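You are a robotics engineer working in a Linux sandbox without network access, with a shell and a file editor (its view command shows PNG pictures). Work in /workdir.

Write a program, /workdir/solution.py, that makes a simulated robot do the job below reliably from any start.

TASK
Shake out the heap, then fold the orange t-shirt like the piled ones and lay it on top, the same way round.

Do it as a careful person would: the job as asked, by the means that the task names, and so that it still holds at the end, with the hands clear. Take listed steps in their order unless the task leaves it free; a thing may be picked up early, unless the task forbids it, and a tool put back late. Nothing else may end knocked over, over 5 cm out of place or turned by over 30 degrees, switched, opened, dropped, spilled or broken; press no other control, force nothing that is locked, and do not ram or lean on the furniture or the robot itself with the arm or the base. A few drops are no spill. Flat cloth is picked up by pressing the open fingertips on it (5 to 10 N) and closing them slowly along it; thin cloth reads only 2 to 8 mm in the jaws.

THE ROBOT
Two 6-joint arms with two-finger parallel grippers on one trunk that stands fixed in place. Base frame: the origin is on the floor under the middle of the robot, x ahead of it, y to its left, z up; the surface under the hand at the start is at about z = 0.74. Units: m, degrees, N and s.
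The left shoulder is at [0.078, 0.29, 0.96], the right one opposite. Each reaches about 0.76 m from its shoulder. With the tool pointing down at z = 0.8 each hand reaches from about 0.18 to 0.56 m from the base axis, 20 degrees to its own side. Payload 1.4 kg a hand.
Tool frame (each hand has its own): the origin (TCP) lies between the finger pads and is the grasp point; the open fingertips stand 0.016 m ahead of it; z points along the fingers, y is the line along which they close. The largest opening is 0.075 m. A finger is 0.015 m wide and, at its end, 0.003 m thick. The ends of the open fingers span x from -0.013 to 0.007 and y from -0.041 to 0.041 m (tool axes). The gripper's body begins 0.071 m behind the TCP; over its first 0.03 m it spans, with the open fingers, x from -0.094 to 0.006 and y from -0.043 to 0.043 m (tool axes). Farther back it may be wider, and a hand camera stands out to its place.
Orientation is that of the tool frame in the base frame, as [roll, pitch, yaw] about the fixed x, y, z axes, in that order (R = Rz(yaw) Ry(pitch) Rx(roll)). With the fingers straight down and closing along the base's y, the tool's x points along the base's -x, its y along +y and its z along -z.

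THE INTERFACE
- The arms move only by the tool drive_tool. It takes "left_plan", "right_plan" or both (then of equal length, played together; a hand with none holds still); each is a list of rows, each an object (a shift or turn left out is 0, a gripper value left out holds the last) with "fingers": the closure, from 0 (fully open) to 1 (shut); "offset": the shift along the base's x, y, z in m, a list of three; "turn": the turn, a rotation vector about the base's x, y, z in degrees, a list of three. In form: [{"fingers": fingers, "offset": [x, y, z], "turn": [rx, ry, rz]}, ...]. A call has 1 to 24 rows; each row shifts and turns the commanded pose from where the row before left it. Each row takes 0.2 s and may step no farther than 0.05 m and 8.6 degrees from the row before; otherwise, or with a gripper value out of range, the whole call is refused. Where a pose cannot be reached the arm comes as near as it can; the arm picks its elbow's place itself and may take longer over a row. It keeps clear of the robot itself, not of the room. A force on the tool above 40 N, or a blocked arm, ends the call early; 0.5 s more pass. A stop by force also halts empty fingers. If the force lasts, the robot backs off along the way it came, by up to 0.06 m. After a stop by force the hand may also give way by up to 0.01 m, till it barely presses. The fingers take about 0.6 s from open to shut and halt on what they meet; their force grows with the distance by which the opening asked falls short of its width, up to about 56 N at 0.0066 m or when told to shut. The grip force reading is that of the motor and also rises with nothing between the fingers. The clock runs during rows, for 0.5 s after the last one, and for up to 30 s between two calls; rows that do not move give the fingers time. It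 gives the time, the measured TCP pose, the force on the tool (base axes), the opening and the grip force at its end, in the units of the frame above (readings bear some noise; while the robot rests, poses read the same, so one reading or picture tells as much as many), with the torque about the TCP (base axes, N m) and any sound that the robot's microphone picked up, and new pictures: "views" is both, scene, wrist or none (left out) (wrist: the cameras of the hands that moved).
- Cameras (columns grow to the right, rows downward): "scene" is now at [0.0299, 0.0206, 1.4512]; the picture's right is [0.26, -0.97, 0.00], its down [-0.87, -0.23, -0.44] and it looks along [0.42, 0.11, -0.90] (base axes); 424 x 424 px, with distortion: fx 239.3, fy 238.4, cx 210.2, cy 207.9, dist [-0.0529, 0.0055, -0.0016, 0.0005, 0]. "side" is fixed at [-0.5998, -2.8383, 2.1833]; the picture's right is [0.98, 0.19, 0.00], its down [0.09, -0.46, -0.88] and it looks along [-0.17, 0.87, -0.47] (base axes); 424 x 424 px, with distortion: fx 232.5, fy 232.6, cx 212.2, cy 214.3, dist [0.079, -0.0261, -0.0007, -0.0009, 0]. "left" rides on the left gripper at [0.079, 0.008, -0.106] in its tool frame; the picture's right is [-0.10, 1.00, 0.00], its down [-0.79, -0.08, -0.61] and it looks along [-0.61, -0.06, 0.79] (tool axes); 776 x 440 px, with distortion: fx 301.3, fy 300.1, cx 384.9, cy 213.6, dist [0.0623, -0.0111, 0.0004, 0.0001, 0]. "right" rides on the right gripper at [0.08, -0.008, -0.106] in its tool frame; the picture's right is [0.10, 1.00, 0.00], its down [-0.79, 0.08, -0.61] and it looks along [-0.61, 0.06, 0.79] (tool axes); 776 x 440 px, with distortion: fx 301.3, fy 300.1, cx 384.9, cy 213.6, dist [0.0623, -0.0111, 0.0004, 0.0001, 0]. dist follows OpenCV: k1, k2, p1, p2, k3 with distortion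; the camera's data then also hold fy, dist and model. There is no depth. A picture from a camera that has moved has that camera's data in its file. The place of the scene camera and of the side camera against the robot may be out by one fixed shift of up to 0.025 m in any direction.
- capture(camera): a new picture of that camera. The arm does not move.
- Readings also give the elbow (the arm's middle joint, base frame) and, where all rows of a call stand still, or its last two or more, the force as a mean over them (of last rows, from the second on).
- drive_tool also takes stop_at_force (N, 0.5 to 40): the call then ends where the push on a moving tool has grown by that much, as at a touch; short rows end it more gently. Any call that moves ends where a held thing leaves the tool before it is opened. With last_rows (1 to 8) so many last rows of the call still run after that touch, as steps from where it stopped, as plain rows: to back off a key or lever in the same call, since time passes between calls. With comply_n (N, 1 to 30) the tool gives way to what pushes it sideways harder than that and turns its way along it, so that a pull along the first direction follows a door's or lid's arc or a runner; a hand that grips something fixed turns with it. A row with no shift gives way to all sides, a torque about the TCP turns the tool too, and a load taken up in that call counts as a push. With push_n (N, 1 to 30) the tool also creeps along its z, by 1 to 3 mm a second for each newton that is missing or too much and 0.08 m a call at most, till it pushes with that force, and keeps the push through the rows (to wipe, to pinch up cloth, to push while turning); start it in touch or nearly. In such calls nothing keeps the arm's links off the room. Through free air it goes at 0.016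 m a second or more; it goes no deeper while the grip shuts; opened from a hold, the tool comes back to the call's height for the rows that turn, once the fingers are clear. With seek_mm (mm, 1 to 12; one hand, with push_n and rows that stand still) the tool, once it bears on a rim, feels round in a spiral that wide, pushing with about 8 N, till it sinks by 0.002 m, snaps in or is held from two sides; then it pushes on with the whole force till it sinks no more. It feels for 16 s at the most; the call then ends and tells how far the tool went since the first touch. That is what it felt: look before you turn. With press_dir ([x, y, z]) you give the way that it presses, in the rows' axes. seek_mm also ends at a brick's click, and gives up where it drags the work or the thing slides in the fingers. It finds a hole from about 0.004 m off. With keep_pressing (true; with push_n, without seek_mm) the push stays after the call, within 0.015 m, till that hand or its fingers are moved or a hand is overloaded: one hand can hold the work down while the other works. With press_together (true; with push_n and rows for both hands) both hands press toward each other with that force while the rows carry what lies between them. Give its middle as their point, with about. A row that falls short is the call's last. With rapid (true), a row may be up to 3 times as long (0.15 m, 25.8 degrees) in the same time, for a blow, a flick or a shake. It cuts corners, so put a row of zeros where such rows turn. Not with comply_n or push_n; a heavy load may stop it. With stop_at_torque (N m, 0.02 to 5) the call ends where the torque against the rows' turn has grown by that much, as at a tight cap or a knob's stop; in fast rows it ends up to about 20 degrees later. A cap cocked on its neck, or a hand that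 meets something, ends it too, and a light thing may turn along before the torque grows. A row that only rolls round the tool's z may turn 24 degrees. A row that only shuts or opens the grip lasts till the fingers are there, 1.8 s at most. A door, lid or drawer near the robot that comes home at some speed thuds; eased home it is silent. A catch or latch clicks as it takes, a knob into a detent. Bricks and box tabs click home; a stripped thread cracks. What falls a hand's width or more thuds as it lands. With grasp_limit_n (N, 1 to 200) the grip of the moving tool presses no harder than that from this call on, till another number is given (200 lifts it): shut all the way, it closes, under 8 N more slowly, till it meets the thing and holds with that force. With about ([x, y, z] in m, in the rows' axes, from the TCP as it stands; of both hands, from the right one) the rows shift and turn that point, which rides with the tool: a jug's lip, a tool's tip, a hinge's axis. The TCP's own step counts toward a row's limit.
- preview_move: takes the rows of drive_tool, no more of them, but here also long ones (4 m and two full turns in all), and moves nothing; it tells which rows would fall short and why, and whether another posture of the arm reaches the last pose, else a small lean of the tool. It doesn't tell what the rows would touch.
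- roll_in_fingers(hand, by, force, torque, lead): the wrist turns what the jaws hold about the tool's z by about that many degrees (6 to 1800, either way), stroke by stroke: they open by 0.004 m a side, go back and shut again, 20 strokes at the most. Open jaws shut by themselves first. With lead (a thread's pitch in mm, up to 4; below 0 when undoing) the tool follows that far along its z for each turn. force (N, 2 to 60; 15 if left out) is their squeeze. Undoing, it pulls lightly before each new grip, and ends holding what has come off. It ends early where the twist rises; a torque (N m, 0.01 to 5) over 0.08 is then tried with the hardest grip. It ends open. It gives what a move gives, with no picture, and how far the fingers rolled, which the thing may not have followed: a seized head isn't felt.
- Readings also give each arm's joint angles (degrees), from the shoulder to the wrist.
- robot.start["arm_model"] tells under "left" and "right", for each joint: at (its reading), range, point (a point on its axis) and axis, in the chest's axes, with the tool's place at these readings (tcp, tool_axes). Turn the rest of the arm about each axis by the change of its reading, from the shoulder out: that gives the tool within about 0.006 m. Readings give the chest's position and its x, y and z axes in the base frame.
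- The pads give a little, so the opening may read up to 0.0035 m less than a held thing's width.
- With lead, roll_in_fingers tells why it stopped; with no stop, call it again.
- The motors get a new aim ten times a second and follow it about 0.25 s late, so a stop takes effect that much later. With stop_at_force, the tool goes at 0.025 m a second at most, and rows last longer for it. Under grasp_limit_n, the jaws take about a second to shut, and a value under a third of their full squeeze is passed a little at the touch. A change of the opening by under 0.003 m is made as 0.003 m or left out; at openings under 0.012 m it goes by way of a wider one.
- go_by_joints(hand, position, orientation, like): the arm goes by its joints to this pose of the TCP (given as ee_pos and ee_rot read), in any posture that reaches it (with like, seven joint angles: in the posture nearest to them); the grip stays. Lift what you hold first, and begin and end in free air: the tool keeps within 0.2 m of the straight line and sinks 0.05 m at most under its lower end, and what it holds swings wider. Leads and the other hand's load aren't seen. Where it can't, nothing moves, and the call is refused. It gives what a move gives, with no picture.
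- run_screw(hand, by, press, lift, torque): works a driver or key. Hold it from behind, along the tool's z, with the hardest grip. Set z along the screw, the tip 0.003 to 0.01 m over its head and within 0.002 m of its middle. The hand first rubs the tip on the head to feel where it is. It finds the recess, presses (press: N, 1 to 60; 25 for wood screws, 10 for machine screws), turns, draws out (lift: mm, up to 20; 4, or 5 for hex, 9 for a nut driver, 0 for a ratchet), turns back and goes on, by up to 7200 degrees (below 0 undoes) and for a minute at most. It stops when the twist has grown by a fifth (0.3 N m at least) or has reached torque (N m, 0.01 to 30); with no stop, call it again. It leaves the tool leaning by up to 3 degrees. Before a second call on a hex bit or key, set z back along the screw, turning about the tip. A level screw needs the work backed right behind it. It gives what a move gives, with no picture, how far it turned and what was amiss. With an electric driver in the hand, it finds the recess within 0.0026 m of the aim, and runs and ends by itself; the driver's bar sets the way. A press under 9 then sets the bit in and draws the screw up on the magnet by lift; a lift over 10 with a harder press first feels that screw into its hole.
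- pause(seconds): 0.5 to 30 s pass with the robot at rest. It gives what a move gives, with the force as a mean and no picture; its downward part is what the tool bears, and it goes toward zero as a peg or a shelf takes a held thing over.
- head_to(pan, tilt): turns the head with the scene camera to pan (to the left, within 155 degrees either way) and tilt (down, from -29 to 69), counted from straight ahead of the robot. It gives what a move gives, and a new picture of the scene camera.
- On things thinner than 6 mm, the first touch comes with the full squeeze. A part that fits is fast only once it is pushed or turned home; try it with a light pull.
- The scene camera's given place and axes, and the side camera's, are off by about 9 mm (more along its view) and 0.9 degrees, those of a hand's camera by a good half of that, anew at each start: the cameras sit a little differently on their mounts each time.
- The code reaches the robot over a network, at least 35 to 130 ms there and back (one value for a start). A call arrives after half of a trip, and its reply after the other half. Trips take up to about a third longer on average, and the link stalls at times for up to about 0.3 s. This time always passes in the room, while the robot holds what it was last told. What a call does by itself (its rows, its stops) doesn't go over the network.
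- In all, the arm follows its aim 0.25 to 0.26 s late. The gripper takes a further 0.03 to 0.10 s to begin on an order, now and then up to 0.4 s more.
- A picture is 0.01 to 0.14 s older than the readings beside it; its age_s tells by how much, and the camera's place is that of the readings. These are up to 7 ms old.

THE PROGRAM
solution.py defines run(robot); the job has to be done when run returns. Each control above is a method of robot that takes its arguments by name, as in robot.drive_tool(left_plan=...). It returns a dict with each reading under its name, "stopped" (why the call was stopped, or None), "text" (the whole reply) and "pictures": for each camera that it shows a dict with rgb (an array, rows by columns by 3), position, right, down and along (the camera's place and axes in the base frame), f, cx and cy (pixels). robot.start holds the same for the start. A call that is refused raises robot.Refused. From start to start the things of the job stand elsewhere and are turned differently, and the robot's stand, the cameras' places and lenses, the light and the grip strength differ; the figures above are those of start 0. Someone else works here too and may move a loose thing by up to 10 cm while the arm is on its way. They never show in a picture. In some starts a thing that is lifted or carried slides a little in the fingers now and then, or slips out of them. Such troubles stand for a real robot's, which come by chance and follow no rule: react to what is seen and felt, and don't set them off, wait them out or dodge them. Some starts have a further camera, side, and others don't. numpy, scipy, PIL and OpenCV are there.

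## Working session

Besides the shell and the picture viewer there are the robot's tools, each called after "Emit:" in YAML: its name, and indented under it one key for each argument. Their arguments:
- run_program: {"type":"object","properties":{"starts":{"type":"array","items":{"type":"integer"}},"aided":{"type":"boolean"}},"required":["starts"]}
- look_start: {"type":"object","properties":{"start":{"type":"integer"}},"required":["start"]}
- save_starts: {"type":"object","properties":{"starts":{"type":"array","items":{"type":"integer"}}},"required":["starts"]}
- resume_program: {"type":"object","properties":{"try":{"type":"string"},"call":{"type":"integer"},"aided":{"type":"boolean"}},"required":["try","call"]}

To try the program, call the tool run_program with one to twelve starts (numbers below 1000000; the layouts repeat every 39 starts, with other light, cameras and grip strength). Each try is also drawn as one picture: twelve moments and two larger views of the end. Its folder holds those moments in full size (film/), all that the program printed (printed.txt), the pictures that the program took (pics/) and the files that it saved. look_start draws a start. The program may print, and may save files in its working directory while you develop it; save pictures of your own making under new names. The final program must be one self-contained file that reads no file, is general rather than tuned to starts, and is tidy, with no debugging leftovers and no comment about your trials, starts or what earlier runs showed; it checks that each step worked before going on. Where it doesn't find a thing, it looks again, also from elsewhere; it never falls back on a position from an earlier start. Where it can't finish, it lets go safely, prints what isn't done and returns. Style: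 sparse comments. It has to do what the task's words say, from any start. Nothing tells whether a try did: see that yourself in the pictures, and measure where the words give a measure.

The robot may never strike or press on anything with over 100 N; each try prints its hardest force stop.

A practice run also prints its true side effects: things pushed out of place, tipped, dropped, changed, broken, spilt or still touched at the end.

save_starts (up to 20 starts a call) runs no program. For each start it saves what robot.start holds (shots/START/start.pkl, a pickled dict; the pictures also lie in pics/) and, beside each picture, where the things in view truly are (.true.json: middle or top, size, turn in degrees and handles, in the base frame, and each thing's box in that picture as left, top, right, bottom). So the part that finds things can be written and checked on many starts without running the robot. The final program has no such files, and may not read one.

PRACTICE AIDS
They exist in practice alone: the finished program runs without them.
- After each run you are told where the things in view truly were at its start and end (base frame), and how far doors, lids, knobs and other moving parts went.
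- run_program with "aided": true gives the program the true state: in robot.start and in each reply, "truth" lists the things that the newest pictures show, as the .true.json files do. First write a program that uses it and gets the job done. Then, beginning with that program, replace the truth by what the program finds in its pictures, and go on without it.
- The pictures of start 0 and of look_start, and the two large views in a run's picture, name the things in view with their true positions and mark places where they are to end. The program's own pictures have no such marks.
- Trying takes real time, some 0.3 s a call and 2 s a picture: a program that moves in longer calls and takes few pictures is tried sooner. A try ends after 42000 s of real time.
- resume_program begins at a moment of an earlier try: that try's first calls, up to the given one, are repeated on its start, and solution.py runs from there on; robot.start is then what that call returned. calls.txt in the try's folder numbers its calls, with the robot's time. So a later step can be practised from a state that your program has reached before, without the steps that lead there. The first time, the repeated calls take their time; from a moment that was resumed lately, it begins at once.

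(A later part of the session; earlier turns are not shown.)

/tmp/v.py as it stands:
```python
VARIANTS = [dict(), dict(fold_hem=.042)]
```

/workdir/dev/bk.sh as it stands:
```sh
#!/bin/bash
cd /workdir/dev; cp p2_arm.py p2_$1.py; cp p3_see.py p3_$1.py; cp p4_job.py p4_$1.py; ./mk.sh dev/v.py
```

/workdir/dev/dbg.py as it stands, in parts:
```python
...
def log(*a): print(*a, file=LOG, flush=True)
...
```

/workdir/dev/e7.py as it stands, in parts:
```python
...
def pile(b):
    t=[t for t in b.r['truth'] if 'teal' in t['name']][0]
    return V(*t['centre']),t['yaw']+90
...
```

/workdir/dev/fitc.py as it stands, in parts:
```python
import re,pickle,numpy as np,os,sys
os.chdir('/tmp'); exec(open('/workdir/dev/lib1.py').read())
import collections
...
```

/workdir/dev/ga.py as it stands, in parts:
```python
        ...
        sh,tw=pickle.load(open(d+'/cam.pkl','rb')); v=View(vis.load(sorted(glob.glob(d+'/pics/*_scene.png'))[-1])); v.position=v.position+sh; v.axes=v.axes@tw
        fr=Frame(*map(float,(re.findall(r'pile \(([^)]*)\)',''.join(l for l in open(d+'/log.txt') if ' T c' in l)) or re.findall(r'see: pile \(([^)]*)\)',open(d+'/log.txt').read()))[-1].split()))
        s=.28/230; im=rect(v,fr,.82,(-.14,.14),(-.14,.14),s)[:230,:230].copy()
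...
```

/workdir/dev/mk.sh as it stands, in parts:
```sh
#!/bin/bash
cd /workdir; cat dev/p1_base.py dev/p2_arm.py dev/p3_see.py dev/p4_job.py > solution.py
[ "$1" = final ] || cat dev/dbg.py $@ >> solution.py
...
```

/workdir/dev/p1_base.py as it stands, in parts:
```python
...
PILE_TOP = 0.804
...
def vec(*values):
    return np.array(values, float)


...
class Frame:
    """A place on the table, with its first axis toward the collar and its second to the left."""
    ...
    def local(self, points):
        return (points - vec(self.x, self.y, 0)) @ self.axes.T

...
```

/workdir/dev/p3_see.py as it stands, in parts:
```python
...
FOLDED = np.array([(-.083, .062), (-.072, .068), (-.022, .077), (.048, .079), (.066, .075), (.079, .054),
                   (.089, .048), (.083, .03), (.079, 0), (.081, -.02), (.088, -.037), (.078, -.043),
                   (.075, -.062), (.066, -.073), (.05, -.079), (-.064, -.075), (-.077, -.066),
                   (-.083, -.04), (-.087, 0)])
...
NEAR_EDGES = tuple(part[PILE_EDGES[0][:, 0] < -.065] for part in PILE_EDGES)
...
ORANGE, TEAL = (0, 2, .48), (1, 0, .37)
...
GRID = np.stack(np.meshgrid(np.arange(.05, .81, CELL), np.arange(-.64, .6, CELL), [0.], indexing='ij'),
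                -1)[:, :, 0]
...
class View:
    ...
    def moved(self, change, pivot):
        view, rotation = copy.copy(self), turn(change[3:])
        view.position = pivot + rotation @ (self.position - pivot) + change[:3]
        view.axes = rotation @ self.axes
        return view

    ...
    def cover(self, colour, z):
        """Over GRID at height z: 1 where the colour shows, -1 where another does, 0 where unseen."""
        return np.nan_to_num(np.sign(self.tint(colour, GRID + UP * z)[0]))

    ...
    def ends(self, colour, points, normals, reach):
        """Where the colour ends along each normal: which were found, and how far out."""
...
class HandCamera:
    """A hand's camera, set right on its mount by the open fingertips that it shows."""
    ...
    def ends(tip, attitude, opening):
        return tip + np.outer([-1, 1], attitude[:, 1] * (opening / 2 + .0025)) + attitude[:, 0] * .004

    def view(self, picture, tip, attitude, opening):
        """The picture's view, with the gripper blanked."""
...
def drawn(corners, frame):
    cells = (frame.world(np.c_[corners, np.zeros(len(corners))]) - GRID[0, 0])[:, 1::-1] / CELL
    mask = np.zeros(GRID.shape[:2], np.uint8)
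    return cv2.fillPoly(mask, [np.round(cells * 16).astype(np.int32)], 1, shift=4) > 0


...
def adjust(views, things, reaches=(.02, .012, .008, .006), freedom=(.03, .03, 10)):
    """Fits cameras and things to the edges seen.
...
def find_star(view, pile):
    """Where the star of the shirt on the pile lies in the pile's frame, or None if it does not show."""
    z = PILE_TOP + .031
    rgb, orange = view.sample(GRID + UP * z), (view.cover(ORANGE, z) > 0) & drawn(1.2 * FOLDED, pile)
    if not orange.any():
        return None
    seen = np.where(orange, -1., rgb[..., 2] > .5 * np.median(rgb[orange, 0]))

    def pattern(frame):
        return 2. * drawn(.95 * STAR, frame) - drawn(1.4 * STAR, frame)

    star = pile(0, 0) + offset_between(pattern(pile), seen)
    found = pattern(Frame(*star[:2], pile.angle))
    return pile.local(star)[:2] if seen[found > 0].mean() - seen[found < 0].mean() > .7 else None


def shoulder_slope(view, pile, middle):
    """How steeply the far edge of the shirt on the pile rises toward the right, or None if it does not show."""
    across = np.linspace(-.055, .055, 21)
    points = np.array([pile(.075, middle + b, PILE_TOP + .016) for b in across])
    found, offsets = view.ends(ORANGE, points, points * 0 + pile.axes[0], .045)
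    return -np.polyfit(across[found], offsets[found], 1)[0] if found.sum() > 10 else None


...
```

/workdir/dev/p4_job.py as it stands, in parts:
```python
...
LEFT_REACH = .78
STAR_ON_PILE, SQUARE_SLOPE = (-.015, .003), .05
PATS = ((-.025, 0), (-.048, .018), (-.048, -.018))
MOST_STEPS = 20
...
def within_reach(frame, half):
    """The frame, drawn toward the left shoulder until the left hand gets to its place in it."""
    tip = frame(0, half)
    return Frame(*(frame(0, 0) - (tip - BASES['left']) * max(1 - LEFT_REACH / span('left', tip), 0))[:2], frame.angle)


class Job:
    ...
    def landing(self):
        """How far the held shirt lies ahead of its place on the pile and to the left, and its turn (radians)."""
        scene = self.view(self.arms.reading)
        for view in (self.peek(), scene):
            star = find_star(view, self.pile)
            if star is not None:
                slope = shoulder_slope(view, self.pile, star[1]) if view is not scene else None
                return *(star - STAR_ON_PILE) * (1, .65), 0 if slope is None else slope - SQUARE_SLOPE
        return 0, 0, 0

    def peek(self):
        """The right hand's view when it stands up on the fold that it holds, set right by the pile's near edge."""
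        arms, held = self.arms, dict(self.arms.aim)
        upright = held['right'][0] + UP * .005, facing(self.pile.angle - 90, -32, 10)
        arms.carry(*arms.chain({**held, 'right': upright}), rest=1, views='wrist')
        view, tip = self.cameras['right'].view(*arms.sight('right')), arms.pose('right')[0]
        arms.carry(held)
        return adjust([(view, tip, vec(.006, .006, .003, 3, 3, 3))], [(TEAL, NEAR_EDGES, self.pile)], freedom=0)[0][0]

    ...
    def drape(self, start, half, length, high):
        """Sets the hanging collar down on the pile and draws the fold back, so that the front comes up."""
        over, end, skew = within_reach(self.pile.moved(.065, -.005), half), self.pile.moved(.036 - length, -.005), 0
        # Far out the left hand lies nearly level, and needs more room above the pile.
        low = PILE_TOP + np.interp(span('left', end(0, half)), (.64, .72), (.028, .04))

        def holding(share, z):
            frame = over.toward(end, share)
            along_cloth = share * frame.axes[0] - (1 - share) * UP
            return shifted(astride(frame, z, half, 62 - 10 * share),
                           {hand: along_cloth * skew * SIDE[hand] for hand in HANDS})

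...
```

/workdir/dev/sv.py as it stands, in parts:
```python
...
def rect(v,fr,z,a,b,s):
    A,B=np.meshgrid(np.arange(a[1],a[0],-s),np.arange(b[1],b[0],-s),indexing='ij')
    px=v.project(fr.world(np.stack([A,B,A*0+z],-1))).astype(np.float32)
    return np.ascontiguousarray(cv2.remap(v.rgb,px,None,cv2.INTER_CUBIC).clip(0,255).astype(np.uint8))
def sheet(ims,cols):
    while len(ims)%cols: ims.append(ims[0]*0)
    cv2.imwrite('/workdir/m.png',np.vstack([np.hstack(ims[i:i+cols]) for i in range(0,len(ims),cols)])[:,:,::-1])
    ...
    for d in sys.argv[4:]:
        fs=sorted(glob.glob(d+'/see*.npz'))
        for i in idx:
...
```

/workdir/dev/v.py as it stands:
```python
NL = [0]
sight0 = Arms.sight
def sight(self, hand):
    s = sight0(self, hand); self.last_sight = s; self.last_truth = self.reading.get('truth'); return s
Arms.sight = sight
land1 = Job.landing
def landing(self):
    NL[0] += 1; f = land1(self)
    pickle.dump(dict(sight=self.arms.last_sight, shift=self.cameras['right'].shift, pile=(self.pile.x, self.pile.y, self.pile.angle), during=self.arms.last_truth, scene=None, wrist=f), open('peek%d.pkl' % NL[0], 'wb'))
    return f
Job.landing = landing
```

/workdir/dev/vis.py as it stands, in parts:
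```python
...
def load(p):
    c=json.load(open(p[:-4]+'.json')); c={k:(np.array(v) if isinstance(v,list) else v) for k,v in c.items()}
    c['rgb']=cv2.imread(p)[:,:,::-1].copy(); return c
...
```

View /workdir/m.png

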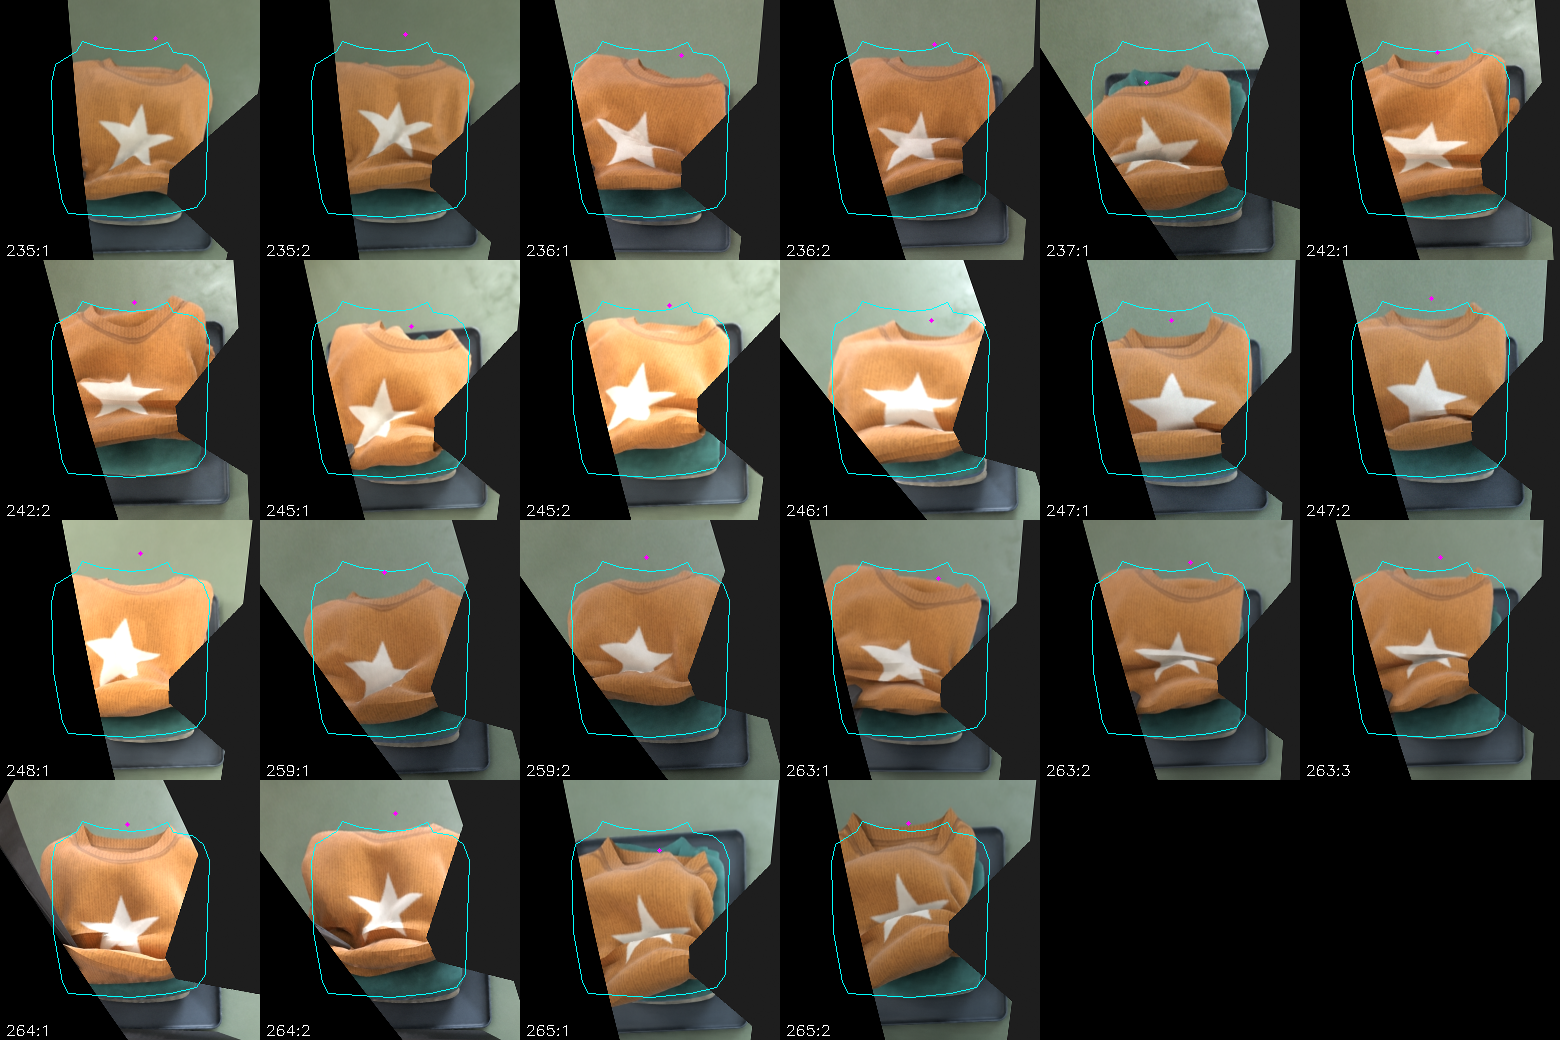

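```bash
cd /workdir; cat dev/ee.py; python3 dev/ee.py runs/060_start* runs/061_start*; cat > dev/pk6.py <<'EOF'
import sys, pickle, glob
src=''.join(open('/workdir/dev/'+f).read() for f in ('p1_base.py','p2_arm.py','p3_see.py','p4_job.py'))
src=src.replace("return pile.local(star)[:2] if seen[found > 0].mean() - seen[found < 0].mean() > .7 else None","return (pile.local(star)[:2]*1e3).round(), round(seen[found > 0].mean() - seen[found < 0].mean(),2)")
exec(src)
for f in sys.argv[1:]:
    d=pickle.load(open(f,'rb')); pile=Frame(*d['pile'])
    cam=HandCamera.__new__(HandCamera); cam.shift=d['shift']; v0=cam.view(*d['sight']); tip=d['sight'][1]
    v=adjust([(v0,tip,vec(.006,.006,.003,3,3,3))],[(TEAL,NEAR_EDGES,pile)],freedom=0)[0][0]
    print(f,find_star(v,pile))
EOF
python3 dev/pk6.py runs/061_start*/peek*.pkl
```

```text
# ee.py dirs : end corners in the true pile frame
import sys,re,numpy as np,ast
sys.path.insert(0,'/workdir/dev'); from sv import *
def g(T,k): return np.array(ast.literal_eval(re.search(k+r' (\[\[.*?\]\]|\[.*?\])',T).group(1)))
for d in sys.argv[1:]:
    L=open(d+'/log.txt').read().split('\n'); T=[l for l in L if ' T c' in l]
    if not T: continue
    l=T[-1]; p=Frame(*map(float,re.findall(r'pile \(([^)]*)\) corners','\n'.join(T))[-1].split()))
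    c=p.local(g(l,'corners'))[:,:2]*1e3
    land=[' '.join(x.split('landing')[1].split()) for x in L if '  landing' in x]
    print(d[5:].replace('_start','/'),'c',(p.local(g(l,' c'))[:2]*1e3).round(),'neck',(p.local(g(l,'neck'))[:2]*1e3).round(),'al',c[:,0].min().round(),c[:,0].max().round(),'ac',c[:,1].min().round(),c[:,1].max().round(),*land)
060/196 c [-12.  -3.] neck [ 87. -16.] al -88.0 85.0 ac -94.0 64.0 [ 1. 5. -172.]
060/197 c [ 74. 320.] neck [-16. 341.] al -20.0 148.0 ac 249.0 416.0
060/198 c [-16.   2.] neck [82. 16.] al -105.0 88.0 ac -71.0 91.0 [-17. 1. 124.] [ 5. 1. 38.]
060/199 c [-7.  4.] neck [94.  4.] al -86.0 83.0 ac -82.0 91.0 [ 6. 3. -141.]
060/201 c [ 1. -4.] neck [94.  1.] al -74.0 91.0 ac -86.0 86.0 [-9. 6. 54.] [ 1. 2. -98.]
060/203 c [-2.  4.] neck [95. -1.] al -88.0 85.0 ac -79.0 77.0 [ -14. -8. -265.] [ 1. -2. -237.] [ 3. -1. -140.]
060/206 c [-21.  -2.] neck [66.  5.] al -93.0 77.0 ac -71.0 67.0 [ 5. 15. -92.] [-7. -0. 34.]
060/208 c [-7. -7.] neck [ 92. -14.] al -83.0 84.0 ac -91.0 74.0 [ -23. 1. -113.] [ 1. -4. -39.]
060/212 c [-13.   6.] neck [ 79. -14.] al -94.0 84.0 ac -87.0 84.0 [ -7. 6. -192.]
060/219 c [-12.  -4.] neck [82. -1.] al -89.0 85.0 ac -76.0 58.0 [ -9. 7. -209.] [ -3. 2. -194.]
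060/220 c [10.  1.] neck [97. 14.] al -71.0 95.0 ac -89.0 92.0 [ -9. 2. -60.] [ -3. -2. 138.]
060/225 c [-1. -5.] neck [ 93. -10.] al -84.0 80.0 ac -85.0 74.0 [ -10. 9. -108.] [ 3. -3. -86.]
061/235 c [-13.   5.] neck [ 90. -13.] al -99.0 84.0 ac -90.0 75.0 [ -2. -7. -149.] [ 8. -6. -48.]
061/236 c [-5. -2.] neck [ 84. -21.] al -86.0 82.0 ac -81.0 66.0 [ -2. 5. -287.] [ -1. -8. -76.]
061/237 c [-46.   5.] neck [39. 25.] al -124.0 55.0 ac -64.0 93.0 [0. 0. 0.]
061/242 c [-9.  3.] neck [87. -6.] al -94.0 77.0 ac -75.0 90.0 [-13. -4. 23.] [ 3. -0. 53.]
061/245 c [-7.  4.] neck [ 76. -16.] al -93.0 88.0 ac -82.0 75.0 [ -19. 0. -164.] [ -2. 3. -94.]
061/246 c [-26.  -5.] neck [ 63. -17.] al -103.0 66.0 ac -80.0 77.0 [ -7. -4. -106.]
061/247 c [-10.   4.] neck [87.  2.] al -91.0 79.0 ac -78.0 86.0 [-16. -7. 72.] [-4. -3. -1.]
061/248 c [-8.  5.] neck [ 94. -12.] al -95.0 101.0 ac -90.0 66.0 [ 1. 1. -71.]
061/259 c [ 5. 10.] neck [92.  1.] al -77.0 91.0 ac -83.0 88.0 [-19. -1. 96.] [-1. 1. 66.]
061/263 c [-0. 10.] neck [ 93. -12.] al -85.0 98.0 ac -57.0 82.0 [ -2. 1. -247.] [ -4. -8. -128.] [ -2. -3. -75.]
061/264 c [-13.  15.] neck [93.  3.] al -92.0 81.0 ac -75.0 89.0 [-15. 2. -43.] [ 7. -3. 13.]
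061/265 c [-23.   7.] neck [81.  4.] al -100.0 77.0 ac -66.0 87.0 [ -24. -1. -139.] [1. 0. 5.]
runs/061_start235/peek1.pkl (array([-17.,  -8.]), np.float64(1.14))
runs/061_start235/peek2.pkl (array([-7., -6.]), np.float64(1.08))
runs/061_start236/peek1.pkl (array([-17.,  11.]), np.float64(1.04))
runs/061_start236/peek2.pkl (array([-16.,  -9.]), np.float64(0.95))
runs/061_start237/peek1.pkl (array([-26.,  -5.]), np.float64(0.67))
runs/061_start242/peek1.pkl (array([-28.,  -3.]), np.float64(1.06))
runs/061_start242/peek2.pkl (array([-12.,   3.]), np.float64(1.02))
runs/061_start245/peek1.pkl (array([-34.,   4.]), np.float64(1.07))
runs/061_start245/peek2.pkl (array([-17.,   7.]), np.float64(1.03))
runs/061_start246/peek1.pkl (array([-22.,  -3.]), np.float64(1.05))
runs/061_start247/peek1.pkl (array([-31.,  -8.]), np.float64(1.35))
runs/061_start247/peek2.pkl (array([-19.,  -1.]), np.float64(1.31))
runs/061_start248/peek1.pkl (array([-14.,   4.]), np.float64(1.22))
runs/061_start259/peek1.pkl (array([-34.,   1.]), np.float64(1.08))
runs/061_start259/peek2.pkl (array([-16.,   4.]), np.float64(1.01))
runs/061_start263/peek1.pkl (array([-17.,   5.]), np.float64(1.07))
runs/061_start263/peek2.pkl (array([-19.,  -9.]), np.float64(0.81))
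runs/061_start263/peek3.pkl (array([-17.,  -1.]), np.float64(0.85))
runs/061_start264/peek1.pkl (array([-30.,   6.]), np.float64(1.21))
runs/061_start264/peek2.pkl (array([-8., -1.]), np.float64(1.29))
runs/061_start265/peek1.pkl (array([-39.,   1.]), np.float64(0.73))
runs/061_start265/peek2.pkl (array([-14.,   3.]), np.float64(0.74))
```

```bash
cd /workdir; cat dev/en.py; cat > dev/ep.py <<'EOF'
# ep.py dirs : last calibrated scene picture over the pile
import sys,re,glob
sys.path.insert(0,'/workdir/dev'); from sv import *
ims=[]
for d in sys.argv[1:]:
    L=open(d+'/log.txt').read(); p=Frame(*map(float,re.findall(r'see: pile \(([^)]*)\)',L)[-1].split()))
    v=load(sorted(glob.glob(d+'/see*.npz'))[-1]); sc=.28/380
    im=rect(v,p,PILE_TOP+.014,(-.14,.14),(-.14,.14),sc)[:380,:380].copy()
    cv2.polylines(im,[np.round((.14-FOLDED[:,::-1])/sc).astype(np.int32)],True,(0,255,255),1)
    cv2.putText(im,d.split('start')[-1],(5,20),0,.6,(255,255,255),1); ims.append(im)
sheet(ims,4)
EOF
python3 dev/ep.py runs/061_start*
```

```text
# en.py dirs : packet on the table, end from above, end close-up (two runs a row)
import sys,subprocess,cv2,numpy as np
src=open('/workdir/dev/ga.py').read().replace("np.hstack(ims+[im,cu])","np.hstack([ims[3],im,cu])").replace("cv2.imwrite('/workdir/m.png',np.vstack(rows)[:,:,::-1])","sheet(rows,2)")
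exec(src)
```

View /workdir/m.png

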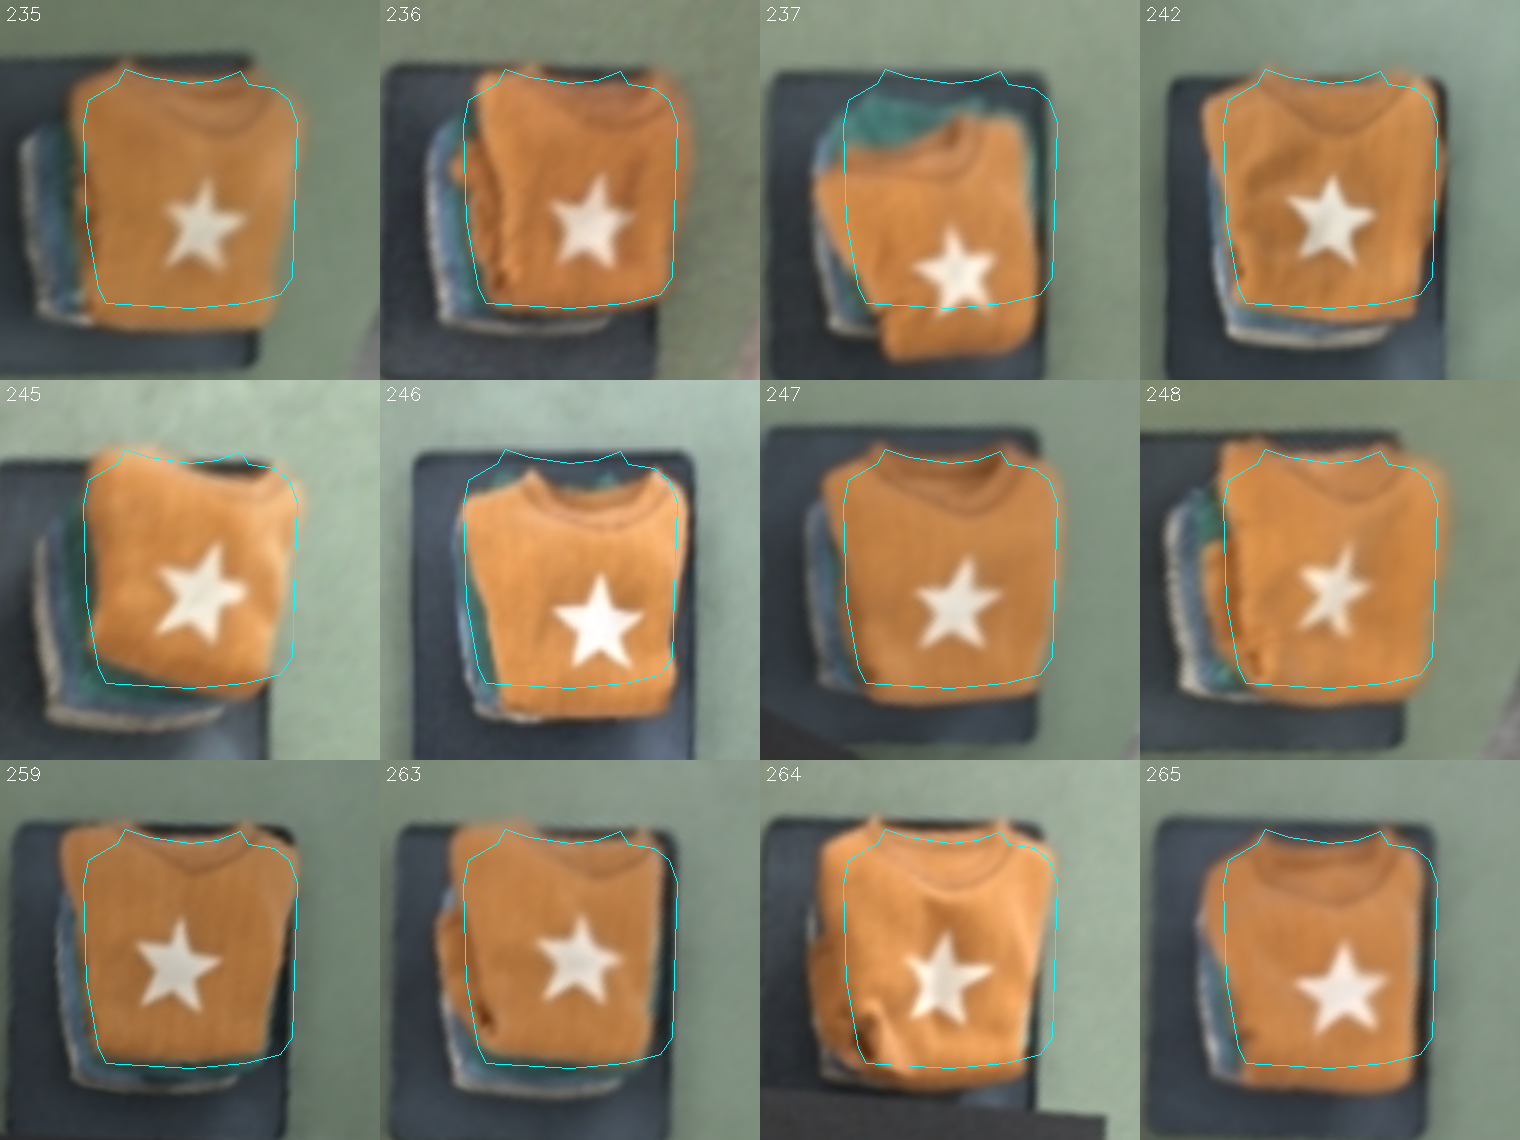

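```bash
cd /workdir; cat > dev/pp.py <<'EOF'
# pp.py dirs : strip and last packet on the table
import sys,re,glob
sys.path.insert(0,'/workdir/dev'); from sv import *
ims=[]
for d in sys.argv[1:]:
    L=open(d+'/log.txt').read().split('\n'); n=None; last={}
    for l in L:
        if re.match(r'\d\d\d ',l): n=l[:3]
        m=re.search(r'see: .* state (\d) .* box \(([^)]*)\)',l)
        if m: last[int(m.group(1))]=(n,Frame(*map(float,m.group(2).split())))
    for st in (4,5):
        if st not in last: ims.append(np.zeros((360,220,3),np.uint8)); continue
        n,f=last[st]; v=load(d+'/see%s.npz'%n); f=last[4][1]
        im=rect(v,f,.755,(-.18,.18),(-.11,.11),.001)[:360,:220].copy()
        cv2.putText(im,d.split('start')[-1],(5,20),0,.6,(255,255,255),1); ims.append(im)
sheet(ims,8)
EOF
python3 dev/pp.py runs/061_start*
```

```text
(no output)
```

View /workdir/m.png

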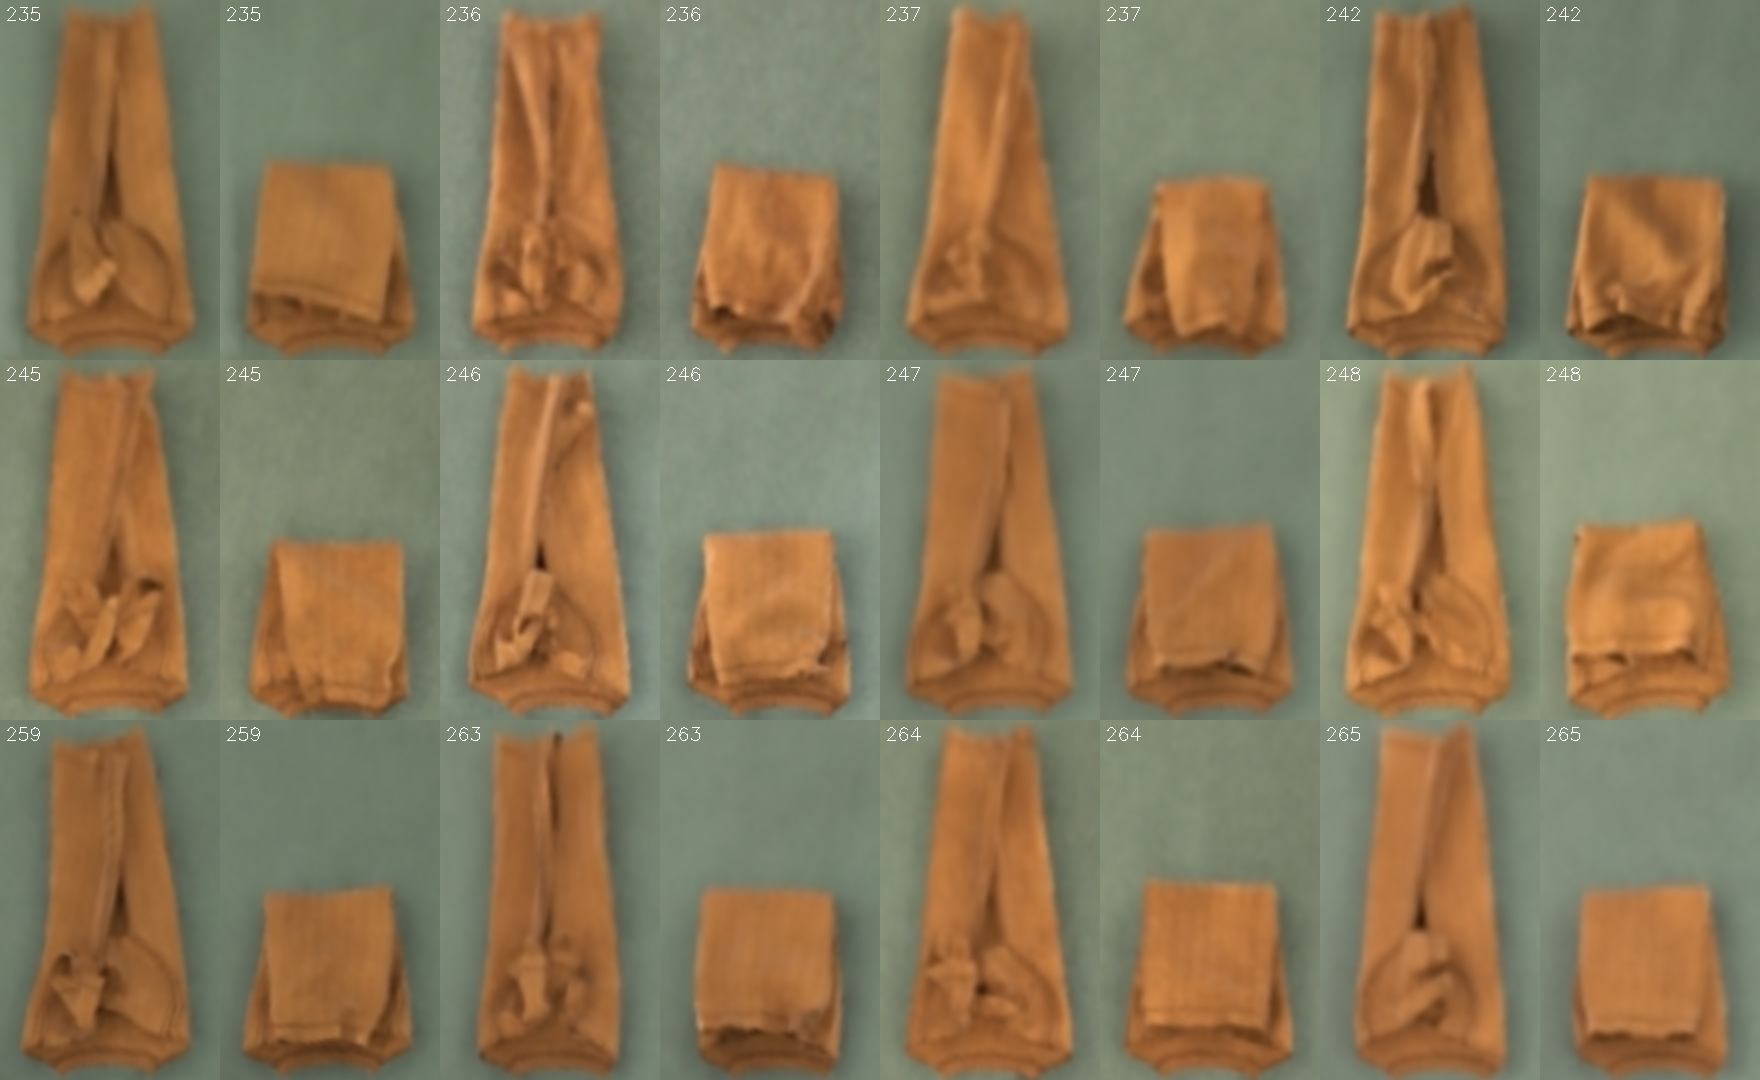

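```bash
cd /workdir; ls runs/*/peek*.pkl | wc -l; cat > dev/pk6.py <<'EOF'
import sys, pickle, glob
src=''.join(open('/workdir/dev/'+f).read() for f in ('p1_base.py','p2_arm.py','p3_see.py','p4_job.py'))
src=src.replace("return pile.local(star)[:2] if seen[found > 0].mean() - seen[found < 0].mean() > .7 else None","return pile.local(star)[:2], seen[found > 0].mean() - seen[found < 0].mean()")
exec(src)
def tr(T):
    o=[t for t in T if 'orange' in t['name']][0]; p=[t for t in T if 'teal' in t['name']]
    return o,(Frame(*p[0]['centre'][:2],p[0]['yaw']+90) if p else None)
R=[]
for f in sys.argv[1:]:
    d=pickle.load(open(f,'rb')); pile=Frame(*d['pile']); P=tr(d['during'])[1] or pile
    o=tr(d['during'])[0]; n=P.local(np.array(o['neck'])); c=P.local(np.array(o['centre']))
    cam=HandCamera.__new__(HandCamera); cam.shift=d['shift']; v0=cam.view(*d['sight']); tip=d['sight'][1]
    v=adjust([(v0,tip,vec(.006,.006,.003,3,3,3))],[(TEAL,NEAR_EDGES,pile)],freedom=0)[0][0]
    s,q=find_star(v,pile)
    B=np.linspace(-.055,.055,21); pts=np.array([pile(.075,s[1]+b,PILE_TOP+.016) for b in B]); f2,o2=v.ends(ORANGE,pts,0*pts+pile.axes[0],.045); far=np.mean(o2[f2]) if f2.any() else np.nan
    loc=pile.local(GRID); teal=((v.cover(TEAL,PILE_TOP)>0)&drawn(FOLDED,pile)&(loc[...,0]>.02)&(abs(loc[...,1])<.06)).sum()
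    print('%-22s n %4.0f c %4.0f star %4.0f q %.2f far %4.0f teal %d pileerr %4.0f'%(f[5:-4],n[0]*1e3,c[0]*1e3,s[0]*1e3,q,far*1e3,teal,P.local(pile(0,0))[0]*1e3))
    R.append([n[0]*1e3,c[0]*1e3,s[0]*1e3,q,far*1e3,teal])
R=np.array(R); R=R[np.isfinite(R).all(1)]; np.save('/tmp/R.npy',R)
for name,y in (('c',R[:,1]),('mix',(R[:,0]-88+R[:,1])/2)):
  for cols in ([2],[4],[2,3],[2,4],[2,5],[2,3,4],[2,4,5]):
    X=np.c_[R[:,cols],np.ones(len(R))]; w=np.linalg.lstsq(X,y,rcond=None)[0]; e=X@w-y; print(name,cols,w.round(2),e.std().round(1),abs(e).max().round(1))
EOF
python3 dev/pk6.py runs/05[89]_start*/peek*.pkl runs/06*_start*/peek*.pkl
```

```text
66
059_start158/peek1     n   90 c   -4 star   -3 q 0.83 far    3 teal 0 pileerr    2
059_start158/peek2     n   92 c   -0 star   -2 q 0.97 far    1 teal 0 pileerr    2
059_start158/peek3     n   93 c   -1 star   -4 q 1.06 far   -1 teal 0 pileerr    2
059_start159/peek1     n   64 c  -32 star  -34 q 0.98 far  -20 teal 17 pileerr   -7
059_start159/peek2     n   82 c  -12 star  -12 q 0.83 far   -2 teal 0 pileerr   -7
059_start162/peek1     n   95 c   -2 star  -14 q 1.09 far  -20 teal 0 pileerr   -2
059_start162/peek2     n   96 c   -4 star  -20 q 1.26 far  -20 teal 0 pileerr   -2
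059_start167/peek1     n   68 c   -6 star  -25 q 0.90 far   -2 teal 0 pileerr    2
059_start169/peek1     n   64 c  -17 star  -23 q 1.15 far   -5 teal 0 pileerr   -2
059_start173/peek1     n   95 c   -4 star  -11 q 1.09 far   16 teal 0 pileerr   -1
059_start173/peek2     n   93 c   -6 star  -16 q 1.35 far   14 teal 0 pileerr   -1
059_start173/peek3     n   94 c   -3 star  -10 q 1.28 far   11 teal 0 pileerr   -1
059_start178/peek1     n   74 c    0 star  -30 q 0.63 far  -11 teal 0 pileerr    3
059_start179/peek1     n   80 c  -15 star  -29 q 1.10 far   -5 teal 0 pileerr   -6
059_start179/peek2     n   96 c    2 star  -11 q 1.47 far   -2 teal 0 pileerr   -6
059_start179/peek3     n   91 c    1 star  -14 q 1.30 far   -3 teal 0 pileerr   -6
059_start180/peek1     n   93 c   -8 star  -21 q 1.58 far    6 teal 0 pileerr   -1
059_start180/peek2     n   96 c    4 star  -13 q 1.58 far    1 teal 0 pileerr   -1
059_start180/peek3     n   98 c    5 star   -3 q 1.31 far    4 teal 0 pileerr   -1
059_start181/peek1     n   96 c   -2 star  -12 q 1.25 far   -6 teal 0 pileerr   -1
059_start186/peek1     n   85 c   -8 star  -20 q 1.06 far   -1 teal 0 pileerr   -6
059_start186/peek2     n   89 c   -2 star  -12 q 1.05 far   -1 teal 0 pileerr   -6
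059_start187/peek1     n   72 c  -19 star  -25 q 0.73 far    1 teal 21 pileerr    1
059_start187/peek2     n   80 c  -12 star  -24 q 0.88 far    7 teal 0 pileerr    1
060_start196/peek1     n   91 c   -7 star  -14 q 1.14 far    1 teal 0 pileerr    1
060_start198/peek1     n   71 c  -23 star  -32 q 1.25 far   -3 teal 4 pileerr   -2
060_start198/peek2     n   95 c   -3 star  -10 q 1.23 far   11 teal 0 pileerr   -2
060_start199/peek1     n   97 c   -4 star   -9 q 1.03 far    3 teal 0 pileerr   -2
060_start201/peek1     n   91 c   -4 star  -24 q 1.00 far   -9 teal 0 pileerr   -1
060_start201/peek2     n   94 c    5 star  -14 q 1.09 far   -8 teal 0 pileerr   -1
060_start203/peek1     n   76 c  -12 star  -29 q 0.90 far  -14 teal 0 pileerr    2
060_start203/peek2     n   95 c    2 star  -14 q 1.00 far   -6 teal 0 pileerr    2
060_start203/peek3     n   97 c    2 star  -12 q 0.98 far   -5 teal 0 pileerr    2
060_start206/peek1     n   85 c   -5 star  -10 q 1.33 far    7 teal 0 pileerr   -3
060_start206/peek2     n   70 c  -14 star  -22 q 1.38 far    4 teal 0 pileerr   -3
060_start208/peek1     n   67 c  -25 star  -38 q 0.85 far  -12 teal 0 pileerr   -6
060_start208/peek2     n   92 c   -3 star  -14 q 1.18 far    6 teal 0 pileerr   -6
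060_start212/peek1     n   82 c   -6 star  -22 q 0.97 far    5 teal 0 pileerr   -4
060_start219/peek1     n   75 c  -16 star  -24 q 0.86 far  -18 teal 0 pileerr   -5
060_start219/peek2     n   87 c   -6 star  -18 q 1.12 far  -16 teal 0 pileerr   -5
060_start220/peek1     n   90 c    0 star  -24 q 1.33 far   -9 teal 0 pileerr    4
060_start220/peek2     n   98 c   12 star  -18 q 0.95 far  -10 teal 0 pileerr    4
060_start225/peek1     n   78 c   -7 star  -25 q 0.86 far   -2 teal 0 pileerr   -3
060_start225/peek2     n   92 c    4 star  -12 q 0.92 far    6 teal 0 pileerr   -3
061_start235/peek1     n   91 c   -8 star  -17 q 1.14 far  -10 teal 0 pileerr   -6
061_start235/peek2     n   96 c   -1 star   -7 q 1.08 far   -9 teal 0 pileerr   -6
061_start236/peek1     n   75 c   -6 star  -17 q 1.04 far  -10 teal 0 pileerr   -1
061_start236/peek2     n   86 c   -1 star  -16 q 0.95 far   -6 teal 0 pileerr   -1
061_start237/peek1     n   48 c  -33 star  -26 q 0.67 far  -23 teal 139 pileerr   -9
061_start242/peek1     n   77 c  -18 star  -28 q 1.06 far   -4 teal 0 pileerr   -5
061_start242/peek2     n   88 c   -4 star  -12 q 1.02 far    6 teal 0 pileerr   -5
061_start245/peek1     n   63 c  -15 star  -34 q 1.07 far  -15 teal 0 pileerr   -8
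061_start245/peek2     n   85 c   -2 star  -17 q 1.03 far   -6 teal 0 pileerr   -8
061_start246/peek1     n   69 c  -19 star  -22 q 1.05 far  -15 teal 0 pileerr    1
061_start247/peek1     n   70 c  -23 star  -31 q 1.35 far  -16 teal 0 pileerr   -2
061_start247/peek2     n   91 c   -4 star  -19 q 1.31 far    0 teal 0 pileerr   -2
061_start248/peek1     n   96 c   -4 star  -14 q 1.22 far   -5 teal 0 pileerr   -1
061_start259/peek1     n   77 c  -12 star  -34 q 1.08 far  -17 teal 0 pileerr   -7
061_start259/peek2     n   92 c    7 star  -16 q 1.01 far   -4 teal 0 pileerr   -7
061_start263/peek1     n   71 c   -8 star  -17 q 1.07 far   -0 teal 0 pileerr   -3
061_start263/peek2     n   88 c   -3 star  -19 q 0.81 far   -1 teal 0 pileerr   -3
061_start263/peek3     n   92 c    2 star  -17 q 0.85 far    0 teal 0 pileerr   -3
061_start264/peek1     n   85 c  -15 star  -30 q 1.21 far    1 teal 0 pileerr   -7
061_start264/peek2     n   97 c    1 star   -8 q 1.29 far    5 teal 0 pileerr   -7
061_start265/peek1     n   59 c  -33 star  -39 q 0.73 far  -16 teal 148 pileerr   -3
061_start265/peek2     n   87 c  -11 star  -14 q 0.74 far   13 teal 0 pileerr   -3
c [2] [0.78 7.42] 6.6 20.6
c [4] [ 0.38 -5.67] 8.7 21.5
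c [2, 3] [0.76 3.91 2.82] 6.5 19.2
c [2, 4] [0.78 0.   7.41] 6.6 20.6
c [2, 5] [ 0.66 -0.13  5.86] 5.8 18.1
c [2, 3, 4] [ 0.76  3.98 -0.01  2.82] 6.5 19.3
c [2, 4, 5] [ 0.7  -0.08 -0.13  6.31] 5.8 17.6
mix [2] [ 0.89 11.29] 6.5 25.1
mix [4] [ 0.47 -3.52] 9.0 22.4
mix [2, 3] [0.84 8.63 1.13] 6.3 22.0
mix [2, 4] [ 0.86  0.05 10.95] 6.5 24.3
mix [2, 5] [ 0.76 -0.14  9.67] 5.7 15.4
mix [2, 3, 4] [0.83 8.52 0.02 1.13] 6.2 21.7
mix [2, 4, 5] [ 0.78 -0.03 -0.14  9.83] 5.7 15.2
```

```bash
cd /workdir; python3 - <<'EOF'
p='dev/p4_job.py'; s=open(p).read()
a=s.index("        scene = self.view(self.arms.reading)\n        for view in (self.peek(), scene):"); b=s.index("    def peek(self):")
s=s[:a]+'''        scene, near = self.view(self.arms.reading), self.peek()
        stars = (find_star(view, self.pile) for view in (near, scene))
        star = next((star for star in stars if star is not None), STAR_ON_PILE)
        (ahead, aside), slope = (star - STAR_ON_PILE) * (1, .65), shoulder_slope(near, self.pile, star[1])
        if (near.cover(TEAL, PILE_TOP)[drawn(SHOULDERS, self.pile)] > 0).sum() > 10:
            ahead = min(ahead, -.02)
        return ahead, aside, 0 if slope is None else slope - SQUARE_SLOPE

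'''+s[b:]
s=s.replace("STAR_ON_PILE, SQUARE_SLOPE = (-.015, .003), .05\n","STAR_ON_PILE, SQUARE_SLOPE = vec(-.013, -.002), .12\nSHOULDERS = np.clip(FOLDED, (.02, -.06), (1, .06))\n")
s=s.replace("        over, end, skew = within_reach(self.pile.moved(.065, -.005), half), self.pile.moved(.036 - length, -.005), 0\n",
"        middle, skew = self.pile.moved(0, -.008), -.005\n        over, end = within_reach(middle.moved(.071), half), middle.moved(.041 - length)\n")
open(p,'w').write(s)
p='dev/p3_see.py'; s=open(p).read()
s=s.replace("seen[found < 0].mean() > .7 else None","seen[found < 0].mean() > .6 else None")
open(p,'w').write(s)
EOF
cat dev/dry.py | head -80; dev/bk.sh 062
```

```text
import sys,os,pickle,json,numpy as np,traceback
from scipy.spatial.transform import Rotation as Rot
exec(''.join(open(f'/workdir/dev/{n}.py').read() for n in('p1_base','p2_arm','p3_see','p4_job')))
def tf(T):
    o=[t for t in T if 'orange' in t['name']][0]; c=np.array(o['own_corners']); hem=c[:2].mean(0); d=o['neck']-hem; a=np.degrees(np.arctan2(d[1],d[0]))
    p=[t for t in T if 'teal' in t['name']][0]
    return Frame(*hem[:2],a).moved(.219),Frame(*p['centre'][:2],p['yaw']+90)
Job.standing=lambda s,h:(vec(*s.wish[h][0][:2],s.arms.pose(h)[0][2]),s.wish[h][1])
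d0=Job.set_down
def sd(s,w,*a): r=d0x(s,w,*a); s.bias=dict.fromkeys(HANDS,np.zeros(3)); return r
def d0x(s,w,*a): s.wish={h:(p[0]*vec(1,1,0)+UP*(.743+abs(p[1][2,1])*a[0]/2),p[1]) for h,p in w.items()}; return d0(s,w,*a)
Job.set_down=sd
class Fake:
    class Refused(Exception): pass
    def __init__(s,n):
        s.start=pickle.load(open(f'/workdir/shots/{n%39}/start.pkl','rb'))
        s.truth=json.load(open(f'/workdir/shots/{n%39}/pics/000_scene.true.json'))['things']
        s.r=dict(s.start,stopped=None,text=''); s.stats={}; s.pile=None
        s.p={h:np.array(s.r[h+'_ee_pos']) for h in HANDS}
        s.R={h:Rot.from_euler('xyz',s.r[h+'_ee_rot'],degrees=True) for h in s.p}
    def drive_tool(s,left_plan=None,right_plan=None,rapid=False,**k):
        s.r=dict(s.r); st=traceback.extract_stack(); fr=[f for f in st if f.filename=='<string>']
        tag='%s:%d>%s'%(fr[0].name,fr[0].lineno,fr[1].name if len(fr)>2 else '')
        for i in range(len(left_plan or right_plan)):
            A={}
            for h,pl in(('left',left_plan),('right',right_plan)):
                if pl:
                    row=pl[i]; m=3 if rapid else 1
                    if np.linalg.norm(row['offset'])>.05*m or np.linalg.norm(row['turn'])>8.6*m: print('REFUSED',tag,row)
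                    s.p[h]=s.p[h]+row['offset']; s.R[h]=Rot.from_rotvec(row['turn'],degrees=True)*s.R[h]
                    if 'fingers' in row: s.r[h+'_finger_gap']=round(max(.007,.075*(1-row['fingers'])),4)
                R=s.R[h].as_matrix(); tip=s.p[h]+TIP*R[:,2]; A[h]=a=Posture(h,tip,R)
                tr=a.clearance
                s.note(tag,'slack'+h[0],a.slack,-2); s.note(tag,'trunk'+h[0],tr*1e3,4)
                if 'travel' in [f.name for f in fr]: s.note(tag,'z'+h[0],(tip[2]-(.82 if np.linalg.norm(s.pile.local(tip)[:2])<.16 else .75))*1e3,8)
                p=s.p[h].copy(); p[2]=max(p[2],.743-.016*R[2,2])
                s.r[h+'_ee_pos']=p.tolist(); s.r[h+'_ee_rot']=s.R[h].as_euler('xyz',degrees=True).tolist(); s.r[h+'_force']=[0,0,7]
            if os.environ.get('V') and min(a.slack for a in A.values())<-2: print(tag,{h:(s.p[h].round(3),a.joints.round()) for h,a in A.items() if a.slack<-2})
            s.note(tag,'gap',gaps(A['left'].balls[None],A['right'].balls[None])[0,0]*1e3,25)
        s.r['time']+=.5+.2*len(left_plan or right_plan)
        return s.r
    def note(s,tag,k,v,lim):
        if v<lim: d=s.stats.setdefault(tag,{}); d[k]=min(d.get(k,1e9),round(float(v)))
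def dpeek(j):
    arms, held = j.arms, dict(j.arms.aim)
    upright = held['right'][0] + UP * .005, facing(j.pile.angle - 90, -32, 10)
    arms.carry(*arms.chain({**held, 'right': upright}), rest=1)
    tip,att=arms.aim['right']; cam=tip+att@vec(.08,-.008,-.122)
    if os.environ.get('P'): print('   pile %.2f %.2f %d cam'%(j.pile.x,j.pile.y,j.pile.angle),(j.pile.local(cam)*1e3).round(),'looks',(j.pile.axes@att@vec(-.61,.06,.79)).round(2),'turn %.0f left %.0f'%tuple(np.linalg.norm(turn_between(held[h][1],arms.aim[h][1])) for h in HANDS[::-1]))
    arms.carry(held)
if __name__=='__main__':
  for n in (map(int,sys.argv[1:]) if sys.argv[1:] else range(20)):
    r=Fake(n); j=Job(r); S,j.pile=tf(r.truth); r.pile=j.pile; a=j.arms; a.pile=j.pile; arrange=a.arrange; j.bare_view=lambda:0
    a.park()
    a.travel(arrange({'left': (S(-.02, 0, .79), facing(S.angle, -10)),'right': (j.pile(0, 0, .83), facing(j.pile.angle, -10))})); a.go(arrange(shifted(a.aim,UP*.07)))
    def shape(c,f): sh=Shirt.__new__(Shirt); sh.mask=drawn(c,f); sh.rise=0; sh.changed=lambda v:0; sh.spread=sh.face_down=lambda:f; sh.half_folded=lambda a:f; j.shirt=sh
    shape(SHIRT,S)
    def look(): a.park(); shape(SHIRT,Frame(.51,(S.y+j.berth().y)/2,S.angle/3))
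    j.look=look; j.overhang=lambda *a:dict(left=0,right=0); Q=[vec(.015,0,0),vec(-.015,.015*(-1)**n,.25*(-1)**(n//2))]; j.view=lambda r:0; find_pile=lambda v:None; j.landing=lambda:(dpeek(j),Q.pop())[1]
    j.shake_out(); a.park(); S=j.berth().moved(.03); shape(SHIRT*(-1,.9),S); j.smooth(); a.park(); S=Frame(.41,S.y,S.angle); rim=j.tray_rim(); shape(SHIRT*(-1,1),S)
    j.fold_right(); a.park(); G=S.moved(0,-max(S.y-max(rim+.15,np.clip(rim+.19,.055,.07)),0)); shape(SHIRT*(-1,1),G)
    j.fold_left(); a.park(); S=G.moved(0,max(rim+.165-G(-.08,0)[1],0)); shape(np.c_[-SHIRT[:,0]*.94-.008,SHIRT[:,1].clip(-.06,.06)],S)
    j.fold_hem(); a.park(); shape(np.c_[(-SHIRT[:,0]).clip(-1,.045),SHIRT[:,1].clip(-.075,.075)],S); j.stack(); a.park(); j.pat(); a.park()
    print(n,'t %.0f'%(r.r['time']),r.stats)
1421 solution.py
```

```bash
cd /workdir; (for n in 0 3 6 8 11 12 13 17; do python3 dev/dry.py $n & done; wait) 2>&1 | cut -c1-400; nproc
```

```text
8 t 187 {}
0 t 185 {}
6 t 200 {}
17 t 201 {}
13 t 202 {}
11 t 200 {}
3 t 201 {}
12 t 205 {}
2
```

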